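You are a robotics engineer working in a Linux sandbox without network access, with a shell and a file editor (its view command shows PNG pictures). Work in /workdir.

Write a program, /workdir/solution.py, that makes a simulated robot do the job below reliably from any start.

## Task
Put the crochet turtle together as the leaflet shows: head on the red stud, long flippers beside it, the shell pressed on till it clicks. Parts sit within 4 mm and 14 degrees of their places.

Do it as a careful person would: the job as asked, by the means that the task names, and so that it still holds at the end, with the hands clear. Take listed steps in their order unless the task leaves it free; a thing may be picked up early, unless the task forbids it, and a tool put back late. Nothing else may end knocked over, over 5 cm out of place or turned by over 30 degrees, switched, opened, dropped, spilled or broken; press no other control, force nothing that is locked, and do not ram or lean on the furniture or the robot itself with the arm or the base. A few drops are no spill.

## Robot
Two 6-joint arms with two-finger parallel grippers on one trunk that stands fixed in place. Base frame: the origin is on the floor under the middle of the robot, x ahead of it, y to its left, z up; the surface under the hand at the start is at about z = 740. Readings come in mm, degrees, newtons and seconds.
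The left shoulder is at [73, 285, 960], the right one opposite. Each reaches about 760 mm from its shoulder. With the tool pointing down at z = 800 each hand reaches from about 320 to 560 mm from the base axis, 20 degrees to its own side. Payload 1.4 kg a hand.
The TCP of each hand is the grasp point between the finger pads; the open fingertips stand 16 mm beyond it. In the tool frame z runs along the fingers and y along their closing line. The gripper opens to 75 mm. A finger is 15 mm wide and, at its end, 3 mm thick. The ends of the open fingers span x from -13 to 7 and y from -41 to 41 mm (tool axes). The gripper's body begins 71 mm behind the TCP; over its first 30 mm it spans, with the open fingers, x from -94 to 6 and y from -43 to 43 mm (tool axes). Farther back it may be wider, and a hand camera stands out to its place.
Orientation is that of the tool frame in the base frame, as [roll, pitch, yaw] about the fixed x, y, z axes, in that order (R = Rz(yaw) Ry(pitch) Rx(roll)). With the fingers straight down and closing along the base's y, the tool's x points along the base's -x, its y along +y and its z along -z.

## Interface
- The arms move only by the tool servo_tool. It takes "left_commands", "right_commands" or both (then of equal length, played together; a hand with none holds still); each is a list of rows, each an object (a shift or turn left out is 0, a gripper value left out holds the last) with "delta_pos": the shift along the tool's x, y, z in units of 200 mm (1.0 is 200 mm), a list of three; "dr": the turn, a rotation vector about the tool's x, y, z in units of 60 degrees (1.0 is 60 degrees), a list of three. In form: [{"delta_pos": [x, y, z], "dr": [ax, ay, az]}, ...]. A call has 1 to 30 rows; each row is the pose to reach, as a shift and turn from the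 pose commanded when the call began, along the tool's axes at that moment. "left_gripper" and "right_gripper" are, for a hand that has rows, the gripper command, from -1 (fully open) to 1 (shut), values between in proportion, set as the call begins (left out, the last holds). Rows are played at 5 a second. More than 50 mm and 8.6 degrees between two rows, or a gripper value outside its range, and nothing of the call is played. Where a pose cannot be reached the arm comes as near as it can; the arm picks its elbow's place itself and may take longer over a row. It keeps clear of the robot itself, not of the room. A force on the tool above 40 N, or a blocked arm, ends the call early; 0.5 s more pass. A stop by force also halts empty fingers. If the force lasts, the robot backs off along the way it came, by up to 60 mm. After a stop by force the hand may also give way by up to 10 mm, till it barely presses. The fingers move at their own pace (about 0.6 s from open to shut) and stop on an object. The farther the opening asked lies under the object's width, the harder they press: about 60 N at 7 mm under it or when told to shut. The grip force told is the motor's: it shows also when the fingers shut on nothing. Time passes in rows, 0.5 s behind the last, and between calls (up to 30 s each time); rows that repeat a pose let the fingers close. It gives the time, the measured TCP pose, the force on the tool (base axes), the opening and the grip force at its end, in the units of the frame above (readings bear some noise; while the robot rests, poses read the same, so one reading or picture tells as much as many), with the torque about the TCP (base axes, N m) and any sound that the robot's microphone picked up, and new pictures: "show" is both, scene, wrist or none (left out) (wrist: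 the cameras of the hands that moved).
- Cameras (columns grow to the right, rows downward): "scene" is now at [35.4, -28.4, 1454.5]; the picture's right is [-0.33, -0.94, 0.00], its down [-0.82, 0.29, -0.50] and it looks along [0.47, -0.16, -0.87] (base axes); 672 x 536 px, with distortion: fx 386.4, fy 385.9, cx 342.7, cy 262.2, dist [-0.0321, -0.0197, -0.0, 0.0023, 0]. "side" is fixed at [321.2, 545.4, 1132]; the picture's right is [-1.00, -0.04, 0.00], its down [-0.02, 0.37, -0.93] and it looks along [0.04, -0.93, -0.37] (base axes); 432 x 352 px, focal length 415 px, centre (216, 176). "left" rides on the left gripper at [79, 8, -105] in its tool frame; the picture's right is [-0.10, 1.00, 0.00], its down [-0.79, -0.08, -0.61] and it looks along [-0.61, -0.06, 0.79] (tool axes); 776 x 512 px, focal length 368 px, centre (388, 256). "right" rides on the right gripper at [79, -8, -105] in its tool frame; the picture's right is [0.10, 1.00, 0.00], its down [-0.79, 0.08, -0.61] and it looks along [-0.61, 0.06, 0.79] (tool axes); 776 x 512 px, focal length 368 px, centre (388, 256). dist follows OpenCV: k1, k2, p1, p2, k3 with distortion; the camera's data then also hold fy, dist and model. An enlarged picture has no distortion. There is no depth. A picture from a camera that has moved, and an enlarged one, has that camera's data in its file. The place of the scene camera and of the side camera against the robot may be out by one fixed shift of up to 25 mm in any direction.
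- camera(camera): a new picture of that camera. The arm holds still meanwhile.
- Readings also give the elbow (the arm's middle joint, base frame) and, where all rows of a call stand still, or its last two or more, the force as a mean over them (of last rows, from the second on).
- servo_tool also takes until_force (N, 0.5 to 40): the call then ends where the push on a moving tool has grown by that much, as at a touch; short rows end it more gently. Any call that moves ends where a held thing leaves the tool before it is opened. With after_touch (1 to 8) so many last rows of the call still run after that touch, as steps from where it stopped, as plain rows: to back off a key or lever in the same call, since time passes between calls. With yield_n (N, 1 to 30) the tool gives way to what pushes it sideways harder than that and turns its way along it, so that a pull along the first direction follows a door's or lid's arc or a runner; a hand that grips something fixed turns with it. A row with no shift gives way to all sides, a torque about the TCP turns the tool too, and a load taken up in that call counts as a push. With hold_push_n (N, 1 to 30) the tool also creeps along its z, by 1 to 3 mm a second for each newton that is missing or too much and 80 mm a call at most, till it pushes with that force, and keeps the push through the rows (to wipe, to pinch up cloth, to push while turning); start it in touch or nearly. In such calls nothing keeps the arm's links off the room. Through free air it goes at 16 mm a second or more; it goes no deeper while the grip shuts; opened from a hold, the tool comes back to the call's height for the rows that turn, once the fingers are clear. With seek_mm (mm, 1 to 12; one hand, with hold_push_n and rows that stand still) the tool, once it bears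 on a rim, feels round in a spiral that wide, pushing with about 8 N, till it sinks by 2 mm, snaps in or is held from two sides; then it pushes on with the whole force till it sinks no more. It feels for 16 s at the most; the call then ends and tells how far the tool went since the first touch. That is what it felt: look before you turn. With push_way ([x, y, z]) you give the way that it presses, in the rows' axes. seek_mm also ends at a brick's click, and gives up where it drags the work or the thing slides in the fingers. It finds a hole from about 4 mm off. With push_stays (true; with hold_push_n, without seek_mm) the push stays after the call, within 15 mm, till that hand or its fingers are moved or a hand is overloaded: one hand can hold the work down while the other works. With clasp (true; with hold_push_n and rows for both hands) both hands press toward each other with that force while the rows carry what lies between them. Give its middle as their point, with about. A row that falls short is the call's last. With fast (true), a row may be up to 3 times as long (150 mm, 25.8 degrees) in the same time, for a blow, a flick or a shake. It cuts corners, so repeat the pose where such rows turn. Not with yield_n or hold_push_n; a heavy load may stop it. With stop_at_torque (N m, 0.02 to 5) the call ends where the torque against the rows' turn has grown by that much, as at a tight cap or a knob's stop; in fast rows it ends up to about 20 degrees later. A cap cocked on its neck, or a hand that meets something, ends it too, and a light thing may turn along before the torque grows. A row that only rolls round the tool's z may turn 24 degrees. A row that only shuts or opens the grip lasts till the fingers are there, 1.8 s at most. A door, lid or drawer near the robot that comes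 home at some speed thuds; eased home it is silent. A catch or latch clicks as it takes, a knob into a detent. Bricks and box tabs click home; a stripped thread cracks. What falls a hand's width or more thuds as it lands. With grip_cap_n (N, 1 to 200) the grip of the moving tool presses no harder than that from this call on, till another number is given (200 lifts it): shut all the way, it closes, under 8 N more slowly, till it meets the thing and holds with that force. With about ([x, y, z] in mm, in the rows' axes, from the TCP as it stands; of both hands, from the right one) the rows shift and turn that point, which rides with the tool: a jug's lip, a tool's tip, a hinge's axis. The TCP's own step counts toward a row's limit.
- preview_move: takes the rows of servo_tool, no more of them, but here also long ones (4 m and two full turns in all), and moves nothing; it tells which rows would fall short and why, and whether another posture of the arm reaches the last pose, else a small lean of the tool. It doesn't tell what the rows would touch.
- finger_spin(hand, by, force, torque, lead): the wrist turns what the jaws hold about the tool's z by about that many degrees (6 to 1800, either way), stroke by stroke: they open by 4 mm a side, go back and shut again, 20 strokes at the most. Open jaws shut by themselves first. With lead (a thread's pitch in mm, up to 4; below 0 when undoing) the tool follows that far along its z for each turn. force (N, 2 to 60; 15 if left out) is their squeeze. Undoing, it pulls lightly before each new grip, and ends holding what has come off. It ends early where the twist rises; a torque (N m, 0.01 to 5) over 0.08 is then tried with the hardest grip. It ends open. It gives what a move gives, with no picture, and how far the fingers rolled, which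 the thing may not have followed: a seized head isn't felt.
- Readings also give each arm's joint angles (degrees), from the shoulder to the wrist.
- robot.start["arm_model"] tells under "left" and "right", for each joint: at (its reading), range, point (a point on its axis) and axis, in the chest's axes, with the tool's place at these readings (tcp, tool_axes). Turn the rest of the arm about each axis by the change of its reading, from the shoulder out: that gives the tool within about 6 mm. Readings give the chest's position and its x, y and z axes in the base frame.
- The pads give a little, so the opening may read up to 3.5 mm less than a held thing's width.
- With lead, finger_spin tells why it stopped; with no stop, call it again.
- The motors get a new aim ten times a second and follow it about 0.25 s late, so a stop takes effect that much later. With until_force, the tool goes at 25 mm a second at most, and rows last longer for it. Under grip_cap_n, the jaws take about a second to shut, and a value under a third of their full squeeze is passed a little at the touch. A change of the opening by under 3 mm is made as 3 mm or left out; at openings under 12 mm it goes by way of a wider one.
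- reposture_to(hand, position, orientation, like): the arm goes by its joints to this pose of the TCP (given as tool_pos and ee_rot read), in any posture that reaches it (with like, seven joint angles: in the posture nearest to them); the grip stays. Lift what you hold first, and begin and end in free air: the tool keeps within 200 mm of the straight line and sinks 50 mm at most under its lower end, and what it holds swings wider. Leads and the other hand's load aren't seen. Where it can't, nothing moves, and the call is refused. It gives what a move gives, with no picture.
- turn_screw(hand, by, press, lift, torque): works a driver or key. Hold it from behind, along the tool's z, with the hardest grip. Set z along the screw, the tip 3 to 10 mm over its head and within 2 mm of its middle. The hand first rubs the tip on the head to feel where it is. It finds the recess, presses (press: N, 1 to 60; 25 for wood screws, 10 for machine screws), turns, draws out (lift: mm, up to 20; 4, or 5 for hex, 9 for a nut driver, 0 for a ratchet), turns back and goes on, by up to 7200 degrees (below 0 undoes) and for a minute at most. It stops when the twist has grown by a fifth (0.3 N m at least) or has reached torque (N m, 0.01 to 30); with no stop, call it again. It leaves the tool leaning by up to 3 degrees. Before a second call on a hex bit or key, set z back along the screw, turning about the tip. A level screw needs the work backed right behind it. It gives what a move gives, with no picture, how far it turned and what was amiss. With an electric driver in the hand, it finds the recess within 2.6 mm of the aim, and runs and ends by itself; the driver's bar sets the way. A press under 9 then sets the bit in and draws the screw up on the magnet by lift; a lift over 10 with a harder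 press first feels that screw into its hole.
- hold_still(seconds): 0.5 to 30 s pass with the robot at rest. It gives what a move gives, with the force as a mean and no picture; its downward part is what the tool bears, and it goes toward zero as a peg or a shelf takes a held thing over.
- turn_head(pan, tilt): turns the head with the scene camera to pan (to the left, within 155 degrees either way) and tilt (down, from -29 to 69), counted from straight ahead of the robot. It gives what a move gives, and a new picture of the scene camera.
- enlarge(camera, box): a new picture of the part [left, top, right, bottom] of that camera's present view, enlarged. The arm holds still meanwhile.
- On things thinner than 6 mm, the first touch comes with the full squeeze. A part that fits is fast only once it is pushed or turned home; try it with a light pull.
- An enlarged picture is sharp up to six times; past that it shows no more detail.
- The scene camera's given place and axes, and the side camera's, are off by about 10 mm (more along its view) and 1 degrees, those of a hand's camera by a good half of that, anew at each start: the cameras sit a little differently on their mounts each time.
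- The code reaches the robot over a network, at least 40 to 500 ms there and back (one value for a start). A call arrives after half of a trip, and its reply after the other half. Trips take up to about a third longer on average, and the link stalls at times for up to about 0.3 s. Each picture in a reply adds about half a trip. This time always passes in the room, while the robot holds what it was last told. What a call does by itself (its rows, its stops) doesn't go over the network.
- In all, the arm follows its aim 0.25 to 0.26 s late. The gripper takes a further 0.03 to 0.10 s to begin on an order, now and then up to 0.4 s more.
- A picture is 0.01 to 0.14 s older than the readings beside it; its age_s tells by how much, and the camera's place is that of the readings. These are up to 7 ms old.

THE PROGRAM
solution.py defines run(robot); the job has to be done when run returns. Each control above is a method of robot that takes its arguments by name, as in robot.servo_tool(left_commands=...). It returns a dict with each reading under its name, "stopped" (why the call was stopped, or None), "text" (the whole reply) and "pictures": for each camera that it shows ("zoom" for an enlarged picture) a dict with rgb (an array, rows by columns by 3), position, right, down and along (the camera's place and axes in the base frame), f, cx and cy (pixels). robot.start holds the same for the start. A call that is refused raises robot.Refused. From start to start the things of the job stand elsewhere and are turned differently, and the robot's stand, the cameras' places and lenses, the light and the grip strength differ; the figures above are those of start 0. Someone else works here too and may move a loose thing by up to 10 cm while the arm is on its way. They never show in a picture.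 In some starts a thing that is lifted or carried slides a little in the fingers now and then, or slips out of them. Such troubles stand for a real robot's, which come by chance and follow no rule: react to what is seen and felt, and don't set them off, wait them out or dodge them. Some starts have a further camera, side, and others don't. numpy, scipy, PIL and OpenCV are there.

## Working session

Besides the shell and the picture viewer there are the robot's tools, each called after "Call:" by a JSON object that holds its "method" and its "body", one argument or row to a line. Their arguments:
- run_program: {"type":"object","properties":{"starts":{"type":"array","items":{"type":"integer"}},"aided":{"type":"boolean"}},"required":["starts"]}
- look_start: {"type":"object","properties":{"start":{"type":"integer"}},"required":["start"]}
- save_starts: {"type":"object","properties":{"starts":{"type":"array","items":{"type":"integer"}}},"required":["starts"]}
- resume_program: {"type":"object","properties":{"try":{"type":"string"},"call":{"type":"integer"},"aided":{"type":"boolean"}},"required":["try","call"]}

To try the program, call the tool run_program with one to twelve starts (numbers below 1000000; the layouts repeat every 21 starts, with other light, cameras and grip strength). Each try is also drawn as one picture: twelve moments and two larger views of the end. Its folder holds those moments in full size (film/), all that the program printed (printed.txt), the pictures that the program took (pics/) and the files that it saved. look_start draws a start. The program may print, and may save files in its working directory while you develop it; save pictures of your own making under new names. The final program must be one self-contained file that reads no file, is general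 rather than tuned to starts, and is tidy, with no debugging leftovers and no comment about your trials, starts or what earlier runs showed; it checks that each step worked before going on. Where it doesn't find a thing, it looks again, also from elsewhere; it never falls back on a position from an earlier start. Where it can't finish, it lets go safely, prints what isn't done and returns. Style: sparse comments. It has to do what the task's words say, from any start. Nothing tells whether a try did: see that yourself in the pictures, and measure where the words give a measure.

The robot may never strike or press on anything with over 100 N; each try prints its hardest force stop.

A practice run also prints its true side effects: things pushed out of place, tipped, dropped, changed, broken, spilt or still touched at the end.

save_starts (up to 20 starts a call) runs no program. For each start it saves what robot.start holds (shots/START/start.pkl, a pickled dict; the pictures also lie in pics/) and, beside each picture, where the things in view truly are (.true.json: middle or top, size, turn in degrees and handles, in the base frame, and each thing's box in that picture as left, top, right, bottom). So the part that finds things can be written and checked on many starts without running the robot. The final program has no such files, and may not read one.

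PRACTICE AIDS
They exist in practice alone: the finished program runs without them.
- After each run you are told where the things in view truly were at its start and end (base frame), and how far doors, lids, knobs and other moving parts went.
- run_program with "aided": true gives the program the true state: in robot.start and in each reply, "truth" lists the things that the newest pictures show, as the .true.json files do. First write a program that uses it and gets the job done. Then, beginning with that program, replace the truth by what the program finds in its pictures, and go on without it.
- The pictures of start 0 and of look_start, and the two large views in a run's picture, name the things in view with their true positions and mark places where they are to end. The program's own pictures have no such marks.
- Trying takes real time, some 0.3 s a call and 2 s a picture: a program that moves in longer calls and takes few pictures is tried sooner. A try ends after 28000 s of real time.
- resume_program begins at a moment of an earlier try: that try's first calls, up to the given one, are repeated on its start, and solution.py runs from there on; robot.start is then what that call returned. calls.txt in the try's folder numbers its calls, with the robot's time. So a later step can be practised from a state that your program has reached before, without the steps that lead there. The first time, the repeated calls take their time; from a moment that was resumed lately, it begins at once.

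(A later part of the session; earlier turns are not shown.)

```bash
cd /workdir && cat src/f_job.py
```

```text
# The job

EYELET = np.array([0, 0, 14.0])
STUD_TOUCH, PIN_TOUCH = 11.5, 35
PANS = (-10, -30, 12)
# How far one sighting can be trusted: x, y, z, tilt about x and y, yaw.
NOISE = dict(belly=(1, 1, 1, 0.4, 0.4, 0.5), shell=(1, 1, 1, 1.5, 1.5, 500))
LOOSE = (20, 20, 20, 12, 12, 20)


def region(kind, T, margin):
    points = np.concatenate(MODELS[kind].corners)
    low, high = points.min(0), points.max(0)
    return apply(T, bar(low[0] - margin, high[0] + margin, high[1] + margin, 0, high[2]))


def upright(T, point):
    """The level pose that keeps a point of T in its place."""
    return frame(rot([0, 0, yaw_of(T)]), apply(T, point)) @ shift(*-np.asarray(point))


def strayed(kind, off):
    """How far a limb's middle has moved sideways when it is off its place by a pose."""
    return abs(apply(off, Part(kind, np.eye(4)).middle())[1])


def askew(part):
    """Poses in which a part may have come to rest after a fall."""
    if part.kind == "shell":
        tilts = [(0, 0), (18, 0), (-18, 0), (0, 18), (0, -18)]
        return [level(part.pose) @ shift(z=z) @ turn(x, y) for z in (15, 30) for x, y in tilts]
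    middle = np.array([GRIPS[part.kind][0], 0, 10])
    tilts = [(0, 0, 12), (0, 14, 5), (0, -14, 5), (40, 0, 3), (-40, 0, 3)]
    return [level(part.pose) @ shift(*middle + [0, 0, z]) @ turn(x, y) @ shift(*-middle) for x, y, z in tilts]


class Job:
    def __init__(self, robot):
        self.robot = robot
        self.hands = [Hand(robot, "left"), Hand(robot, "right")]
        self.table = self.anchor = self.drift = self.last_belly = self.pan = self.whole = None
        self.filled, self.redone, self.failures = [], set(), Counter()
        self.troubles, self.ready, self.closed = 0, False, False

    # Looking

    def scene_views(self, pan):
        if pan != self.pan:
            self.whole = self.robot.turn_head(pan=pan, tilt=60)["pictures"]["scene"]
            self.pan = pan
        back, fix = inv(told_pose(self.whole)), np.eye(4) if self.anchor is None else self.anchor
        tiles = [apply(back @ shift(y=y), bar(200, 680, 270, TABLE, TABLE)) for y in (-370, 150)]
        pictures = [zoom(self.robot, "scene", self.whole, tile) for tile in tiles]
        return [View(picture, fix @ told_pose(picture)) for picture in pictures]

    def hand_views(self, hand):
        """A picture of the table from above, taken past the fingers."""
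        self.travel(hand, shift(330, 0.55 * hand.base[1], 1030) @ turn(y=-10) @ DOWN)
        view = hand.look(apply(hand.pose @ hand.mount, [(-500, -500, 100), (500, 500, 100)]))
        view.size[1] = view.project(hand.pose, (6, 0, FINGERTIP))[0][1] - 30
        self.park(hand)
        return [view]

    def survey(self):
        """Finds the parts, looking from other places as long as some are missing."""
        pans = np.roll(PANS, -(self.troubles // 2)).tolist()
        table = self.table = Table(self.scene_views(pans[0]), self.filled, self.last_belly)
        for place in pans[1:] + self.hands[::-1]:
            if table.complete():
                break
            debug('LOOK AGAIN', [p.kind for p in table.parts()])  # DEBUG
            table.add(self.hand_views(place) if place in self.hands else self.scene_views(place))
        debug('survey', [(p.kind, p.pose[:2, 3].round().tolist(), round(yaw_of(p.pose))) for p in table.parts(*table.seated.values())], list(table.seated))  # DEBUG
        if not table.belly:
            raise Trouble("the belly wasn't found")
        self.last_belly = level(table.belly.pose)

    def anchor_scene(self):
        """Finds how far the head camera is off, from the belly as a hand sees it."""
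        belly = self.table.belly
        hand = min(self.hands, key=lambda hand: norm(hand.base - belly.pose[:3, 3]))
        way = (belly.pose[:3, 3] - hand.base)[:2]
        spot = hand.base[:2] + way * np.clip(norm(way) - 60, 220, 420) / norm(way)
        self.travel(hand, flat(*spot, np.degrees(np.arctan2(way[1], way[0])), 870) @ DOWN)
        self.sight(hand, belly, 55)
        self.park(hand)
        table = Table(self.scene_views(self.pan), [])
        if table.belly:
            seen, _ = table.match("belly", table.belly.pose, (20, 20, 30, 1, 1, 20))
            if norm((belly.pose - seen)[:3, 3]) < 50:
                self.anchor = shift(*(belly.pose - seen)[:3, 3])
                debug('anchor', self.anchor[:3, 3])  # DEBUG

    def sight(self, hand, part, span=0):
        """Updates a part's pose from the hand's camera; it may be a span away."""
        view = hand.look(region(part.kind, part.pose, 10 + 0.8 * span))
        others = [hand.fingers()]
        if part is self.table.belly:
            others += [(limb.model, limb_at(part.pose, seat).pose) for seat, limb in self.table.seated.items()]
        T, score = view.search(part.model, part.pose, span, others)
        if span and part is not self.table.belly:
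            for guess in askew(part):
                if score > 0.55:
                    break
                T, score = max((T, score), view.search(part.model, guess, span, others, LOOSE), key=by_score)
        debug(' sight', hand.name, part.kind, round(score, 2), six(inv(part.pose) @ T), 'z %.1f tilt %.1f' % (T[2, 3] - TABLE, tilt_of(T)))  # DEBUG
        if score < 0.35:
            raise Trouble(f"the {part.name} isn't where it was seen")
        if part.kind == "shell":
            T = T @ turn(z=yaw_of(part.pose) - yaw_of(T))
        part.pose = hand.learn(part.kind, T, NOISE.get(part.kind, (1, 1, 2, 2, 2, 1)))

    def register(self, sighted, surveyed):
        """Shifts the other parts as a hand's sighting has shifted this one, and corrects the head camera."""
        self.drift = shift(*(sighted.pose - surveyed)[:2, 3])
        self.anchor = shift(*0.25 * self.drift[:2, 3]) @ self.anchor
        for part in self.table.parts(sighted):
            part.pose = self.drift @ part.pose

    def find_load(self, hand, view, others=()):
        """Updates how the load lies in the fingers, where it may have slid or swung."""
        load, others = hand.load, [hand.fingers(), *others]
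        spin = 1 if load.kind == "shell" else 5
        T, score = view.fit(load.model, hand.pose @ hand.held, (4, 2.5, 1.5, 0.8), (4, 4, 4, 5, 5, spin), others)
        for swing, x, z in product((0, 12, -12, 25, -25), (0, 8, -8), (0, 8)):
            if score > 0.7 * hand.clarity:
                break
            guess = hand.pose @ shift(x, 0, z) @ turn(y=swing) @ hand.held
            T, score = max((T, score), view.fit(load.model, guess, (7, 4, 2.5, 1.5, 0.8), (9, 9, 9, 9, 9, spin), others),
                           key=by_score)
        slid = six(inv(hand.pose @ hand.held @ shift(z=14)) @ T @ shift(z=14))  # DEBUG
        debug('   SLID' if norm(slid[:3]) > 3 or norm(slid[3:]) > 4 else '   load', round(score, 2), slid, hand.opening)  # DEBUG
        if score < 0.28:
            raise Trouble(f"the {load.name} wasn't seen in the fingers")
        hand.held, hand.clarity = inv(hand.pose) @ T, (hand.clarity + score) / 2
        return load.model, T

    def check_load(self, hand):
        self.find_load(hand, hand.look(region(hand.load.kind, hand.pose @ hand.held, 12)))

    # Moving

    def travel(self, hand, goal, opening=None):
        """Goes to a pose by the lowest way that keeps clear of everything."""
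        points = hand_outline(opening or hand.opening)
        if hand.load:
            points = np.r_[points, apply(hand.held, hand.load.skirt())]
        obstacles = self.table.parts(hand.load)

        def raised(T, height):
            return T @ shift(z=max(0, TABLE + height - apply(T, points)[:, 2].min()) / T[2, 2])

        routes = []
        for height, detour in product((25, 40, 55, 78, 110), (False, True)):
            a, b = raised(hand.pose, height), raised(goal, height)
            route = [a, hand.drawn_in(a), hand.drawn_in(b), b] if detour else [a, b]
            rows = np.array(hand.path(route, 15))
            swept = hand.outline(rows, points)
            room, spare = self.table.room(swept), hand.spare(rows)
            clear = min(gap(swept, obstacles).min() - 14, room.min() - min(8, room[0] - 2, room[-1] - 2),
                        5 * (spare.min() - min(0, spare[0], spare[-1])))
            routes.append((route, min(clear, 0)))
            if clear >= 0:
                break
        route, clear = max(routes, key=by_score)
        debug(' travel', hand.name, len(routes), round(clear, 1), round(hand.spare(goal)))  # DEBUG
        if clear < -12 and goal is not hand.rest:
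            raise Trouble(f"no clear way for the {hand.name} hand was found")
        if norm((route[0] - hand.pose)[:3, 3]) > 5:
            hand.go(route[0], pace=12)
        hand.go(*route[1:], goal, pace=22 if hand.load else 32, opening=opening)

    def park(self, hand):
        if norm((hand.pose - hand.rest)[:3, 3]) > 40:
            if self.table:
                self.travel(hand, hand.rest, opening=75)
            else:
                hand.go(hand.rest, opening=75)

    def fetch(self, hand, part, grasp):
        def target(back=0):
            return upright(part.pose, grasp.pose[:3, 3]) @ grasp.pose @ shift(z=-back)

        hand.calibration.forget(part.kind)
        leaning = part not in self.table.seated.values() and self.table.leaning(part)
        self.travel(hand, shift(z=25 * leaning) @ target(STAND_OFF), max(grasp.opening, 55))
        surveyed = part.pose
        self.sight(hand, part, 30 if self.troubles < 2 else 50)
        self.register(part, part.pose if leaning else surveyed)
        hand.nudge(target(30), pace=10, opening=grasp.opening)
        self.sight(hand, part)
        hand.settle(target(28), within=(2, 5), tries=2)
        lead = hand.lead
        hand.nudge(target(3), pace=6)
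        if (hand.lead - lead)[2] > -7.5 or hand.force[2] < 5:
            hand.settle(target(), within=(1.2, 1))
        debug(' at grasp', six(inv(target()) @ hand.pose), hand.force)  # DEBUG
        if norm((target() - hand.pose)[:3, 3]) > 5:
            raise Trouble(f"the fingers didn't get round the {part.name}")
        hand.grip(0, 7, grip_cap_n=200 if part.kind in ("belly", "shell") else 45)
        debug(' gripped', hand.opening, six(inv(target()) @ hand.pose))  # DEBUG
        if not -8 < hand.opening - grasp.width < 6:
            raise Trouble(f"the grip on the {part.name} failed")
        for each in self.hands:
            each.calibration.forget(part.kind)
        hand.load, hand.held, hand.clarity = part, inv(hand.pose) @ part.pose, 0.65
        hand.taken_at, hand.clicked = hand.pose, False
        hand.nudge(hand.pose @ shift(z=-25), pace=7)
        self.check_load(hand)

    def let_go(self, hand):
        """Opens the fingers and backs away from what they held."""
        load = hand.load
        load.pose = hand.pose @ hand.held
        hand.grip(hand.opening + 16, 3, grip_cap_n=200)
        hand.load = None
        hand.nudge(hand.pose @ shift(z=-45), pace=9)

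    def set_down(self, hand, goal):
        """Lowers the hand over a goal pose of the tool till its load meets the table."""
        def target(height=0):
            points = np.r_[apply(hand.held, np.concatenate(hand.load.model.corners)), hand_outline(hand.opening)]
            return shift(z=TABLE + height - apply(goal, points)[:, 2].min()) @ goal

        self.travel(hand, target(22))
        self.check_load(hand)
        hand.nudge(target(3), pace=6)
        hand.settle(target(-1), within=(3, 1.5), tries=2)
        debug(' set down', six(inv(target()) @ hand.pose), hand.force)  # DEBUG
        if (hand.pose - target())[2, 3] > 7:
            raise Trouble(f"the {hand.load.name} didn't get down to the table")
        self.let_go(hand)

    # Fitting

    def thread(self, hand, place, point, touch, see):
        """Lowers the load till the hole at a point of it slips over a stud or pin that it meets at a height.

        place(height) is the load's pose above its seat. see() refreshes the belly's pose and the load's.
        Steering a load that rests on the stud would drag the belly, so it is lifted for another try.
        The height of such a touch tells how far the camera misjudges the load's distance.
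        """
        def miss():
            return apply(hand.pose @ hand.held, point) - apply(place(0), point) - error

        def hover(height):
            return shift(*probe + error) @ place(touch + height) @ inv(hand.held), apply(hand.held, point)

        error = np.zeros(3)
        for attempt in range(8):
            probe = (attempt > 2) * apply(turn(z=137 * attempt), (1, 0, 0))
            hand.nudge(*hover(10), pace=6)
            for _ in range(3):
                hand.settle(*hover(7.5), (0.9, 2))
                see()
                if norm((miss() - probe)[:2]) < 1.5:
                    break
            lead = hand.lead
            for _ in range(14):
                x, y, z = miss() - probe
                down = 0.5 if touch < z < touch + 6 and np.hypot(x, y) > 1 else 2.8
                hand.creep((-np.clip(x, -2, 2), -np.clip(y, -2, 2), -down))
                see()
                debug('   step', miss(), hand.lead - lead, hand.force)  # DEBUG
                depth = touch - miss()[2]
                if depth > 4.3 and norm(miss()[:2]) < 5:
                    return miss
                if norm((hand.lead - lead) / (5, 5, 9.5)) > (1 if -1.5 < depth < 2.5 else 1.5):
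                    break
            if (hand.lead - lead)[2] < -8.5 and -6 < depth < 1.5:
                sightline = (hand.pose @ hand.mount)[:3, 3] - apply(hand.pose @ hand.held, point)
                error -= 0.8 * depth * sightline / sightline[2]
            debug(' MISSED', error)  # DEBUG
            hand.creep(lead - hand.lead + (0, 0, 15))
        raise Trouble(f"the {hand.load.name} didn't slip into its place")

    def fit_limb(self, hand, seat):
        table, belly, limb = self.table, self.table.belly, hand.load

        def place(height):
            return belly.pose @ seat_pose(seat[1]) @ shift(z=height)

        def see(span=0):
            view = hand.look(np.r_[apply(place(0), bar(-60, 25, 62 + span / 2, 5, 20)),
                                   region(limb.kind, hand.pose @ hand.held, 4)])
            others = [(MODELS[at[0]], limb_at(belly.pose, at).pose) for at in table.seated]
            others.append(self.find_load(hand, view, others + [(belly.model, belly.pose)]))
            B, score = view.search(belly.model, belly.pose, span, others + [hand.fingers()])
            debug('  see %.2f' % score, 'eye', six(inv(B @ seat_pose(seat[1]) @ shift(z=14)) @ others[-1][1] @ shift(z=14)), 'belly', six(inv(belly.pose) @ B))  # DEBUG
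            if score < 0.35:
                raise Trouble("the belly isn't where it was seen")
            belly.pose = hand.learn("belly", B, NOISE["belly"]) if span else B

        self.travel(hand, place(34) @ inv(hand.held))
        see(30 if self.troubles < 2 else 50)
        miss = self.thread(hand, place, EYELET, STUD_TOUCH, see)
        hand.creep((0, 0, -max(miss()[2], 1)), pace=3)
        self.let_go(hand)
        table.seated[seat] = limb
        table.loose.remove(limb)
        if seat not in self.inspect(hand, [seat]):
            raise Trouble(f"the {limb.name} doesn't sit in its place")
        self.filled.append(seat)

    def inspect(self, hand, seats):
        """Measures limbs against the belly; returns how far those that sit on their studs are off their places."""
        belly, found = self.table.belly, {}
        limbs = {seat: limb_at(belly.pose, seat) for seat in self.table.seated}
        view = hand.look(np.concatenate([region("belly", belly.pose, 10)] +
                                        [region(seat[0], limbs[seat].pose, 8) for seat in seats]))
        others = [hand.fingers()] + [(limb.model, limb.pose) for limb in limbs.values()]
        B, score = view.search(belly.model, belly.pose, 10, others)
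        if score < 0.35:
            raise Trouble("the belly isn't where it was seen")
        for seat in seats:
            place = limb_at(B, seat)
            T, limb_score = view.fit(place.model, place.pose, (6, 4, 2.5, 1.5, 0.9), (3, 3, 3, 3, 3, 8),
                                     [hand.fingers(), (belly.model, B)])
            off = inv(place.pose) @ T
            debug(' inspect', seat, '%.2f %.2f' % (score, limb_score), six(shift(z=-14) @ off @ shift(z=14)))  # DEBUG
            if limb_score > 0.2 and norm(apply(off, EYELET) - EYELET) < 5 and norm(rotvec(off)) < 12:
                found[seat] = off
        belly.pose = hand.learn("belly", B, NOISE["belly"])
        return found

    def check_limbs(self, hand):
        """Checks all limbs before the shell covers them; returns them as one model in the belly's frame."""
        offs = self.inspect(hand, SEATS)
        crooked = {seat for seat, off in offs.items() if strayed(seat[0], off) > 3.6} - self.redone
        self.redone |= crooked
        self.filled = [seat for seat in offs if seat not in crooked]
        if self.filled != SEATS:
            raise Trouble("not all the limbs sit in their places")
        return Model([(TINT_NAMES[tint], apply(seat_pose(angle) @ off, corners)) for (kind, angle), off in offs.items()
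                      for tint, corners in zip(MODELS[kind].tints, MODELS[kind].corners)])

    def fit_shell(self, move):
        """The shell hides the belly from the hand's camera, so the limbs serve as marks."""
        hand, shell, belly = move.hand, move.part, self.table.belly

        def place(height):
            return flat(*belly.pose[:2, 3], yaw_of(move.goal), belly.pose[2, 3] + height)

        def see(span=0):
            view = hand.look(apply(belly.pose, lathe([(125, 0)])))
            others = [hand.fingers(), self.find_load(hand, view)]
            B, score = view.search(marks, belly.pose, span, others, (10, 10, 1, 0.3, 0.3, 3))
            debug('  shell %.2f' % score, 'belly', six(inv(belly.pose) @ B), 'rel', six(inv(B) @ others[1][1]))  # DEBUG
            if score < 0.3:
                raise Trouble("the limbs weren't seen round the shell")
            belly.pose = B

        self.travel(hand, place(60) @ move.grasp.pose)
        surveyed = belly.pose
        self.sight(hand, belly, 30 if self.troubles < 2 else 50)
        self.register(belly, surveyed)
        hand.nudge(place(42) @ move.grasp.pose, pace=8)
        marks, sighted = self.check_limbs(hand), belly.pose
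        self.fetch(hand, shell, move.grasp)
        belly.pose = sighted
        self.travel(hand, place(58) @ inv(hand.held))
        see(15)
        lead = hand.lead
        self.press(hand, self.thread(hand, place, np.zeros(3), PIN_TOUCH, see))
        hand.creep((lead - hand.lead) * (0, 0, 1), pace=12)
        if not hand.clicked:
            raise Trouble("the shell didn't click")
        self.let_go(hand)
        view = hand.look(apply(belly.pose, lathe([(125, 0)])))
        T, shell_score = view.search(shell.model, place(RIM_TOP), 10, [hand.fingers()])
        B, score = view.search(marks, belly.pose, 10, [hand.fingers(), (shell.model, T)])
        off = shift(z=-RIM_TOP) @ inv(B) @ T
        debug(' closed %.2f %.2f' % (shell_score, score), six(inv(B) @ T))  # DEBUG
        if min(score, shell_score) > 0.4 and (norm(off[:3, 3]) > 6 or tilt_of(off) > 8):
            raise Trouble("the shell doesn't sit on the belly")
        self.closed = True

    def press(self, hand, miss):
        """Presses the shell down till it clicks or the push has grown too hard."""
        for _ in range(30):
            if hand.clicked or hand.force[2] > 36:
                break
            guided = miss()[2] > RIM_TOP + 3
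            try:
                hand.creep([*-0.7 * miss()[:2] * guided, -4 if guided else -6])
            except Trouble:
                if not hand.clicked:
                    raise
            debug('  press', miss(), hand.force, hand.clicked)  # DEBUG

    # The whole

    def unload(self, hand):
        """Puts a load back where it came from."""
        hand.grip(0, 4)
        if hand.opening < 4:
            hand.load = None
            return
        try:
            self.set_down(hand, hand.taken_at)
        except Trouble:
            if hand.load:
                self.travel(hand, shift(z=30) @ hand.taken_at)
                hand.go(shift(z=4) @ hand.taken_at, pace=5)
                self.let_go(hand)

    def recover(self, hand):
        """Frees a hand of its load and parks it."""
        for attempt in range(4):
            try:
                if hand.load and attempt < 2:
                    self.unload(hand)
                elif hand.load:
                    self.let_go(hand)
                elif hand.pose[2, 3] < TABLE + 70:
                    if hand.shut:
                        hand.grip(hand.opening + 15, 3, grip_cap_n=200)
                    hand.nudge(hand.pose @ shift(z=-45), pace=9)
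                return self.park(hand)
            except (Trouble, self.robot.Refused) as trouble:
                print("Trouble:", trouble)

    def prepare(self):
        for hand in self.hands:
            self.park(hand)
        for hand in self.hands:
            if not hand.calibrate():
                hand.go(hand.drawn_in(hand.rest))
                hand.calibrate()
                self.park(hand)
        self.ready = True

    def step(self):
        """Looks at the table and makes one move."""
        if not self.ready:
            self.prepare()
        self.survey()
        if self.anchor is None:
            return self.anchor_scene()
        move = Planner(self.table, self.hands, self.failures).next_move()
        debug('MOVE', move.hand.name, move.grasp.key, move.goal[:2, 3], round(yaw_of(move.goal)), move.seat)  # DEBUG
        self.filled = [seat for seat, limb in self.table.seated.items() if limb is not move.part]
        self.failures[move.hand.name, move.grasp.key] += 1
        if move.seat == "shell":
            self.fit_shell(move)
        else:
            self.fetch(move.hand, move.part, move.grasp)
            if move.seat:
                self.fit_limb(move.hand, move.seat)
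                self.troubles = 0
            else:
                self.set_down(move.hand, self.drift @ move.goal @ move.grasp.pose)
        self.failures = Counter({(name, key): count for (name, key), count in self.failures.items()
                                 if key[0] != move.part.kind})
        self.park(move.hand)

    def work(self):
        for _ in range(60):
            try:
                self.step()
            except (Trouble, self.robot.Refused) as trouble:
                print("Trouble:", trouble)
                self.troubles += 1
                for hand in self.hands:
                    self.recover(hand)
            if self.closed:
                return print("The turtle is finished.")
            if self.troubles > 6:
                break
        print("Not fitted:", ", ".join([NAMES[seat[0]] for seat in SEATS if seat not in self.filled] + ["shell"]))


def run(robot):
    Job(robot).work()
```

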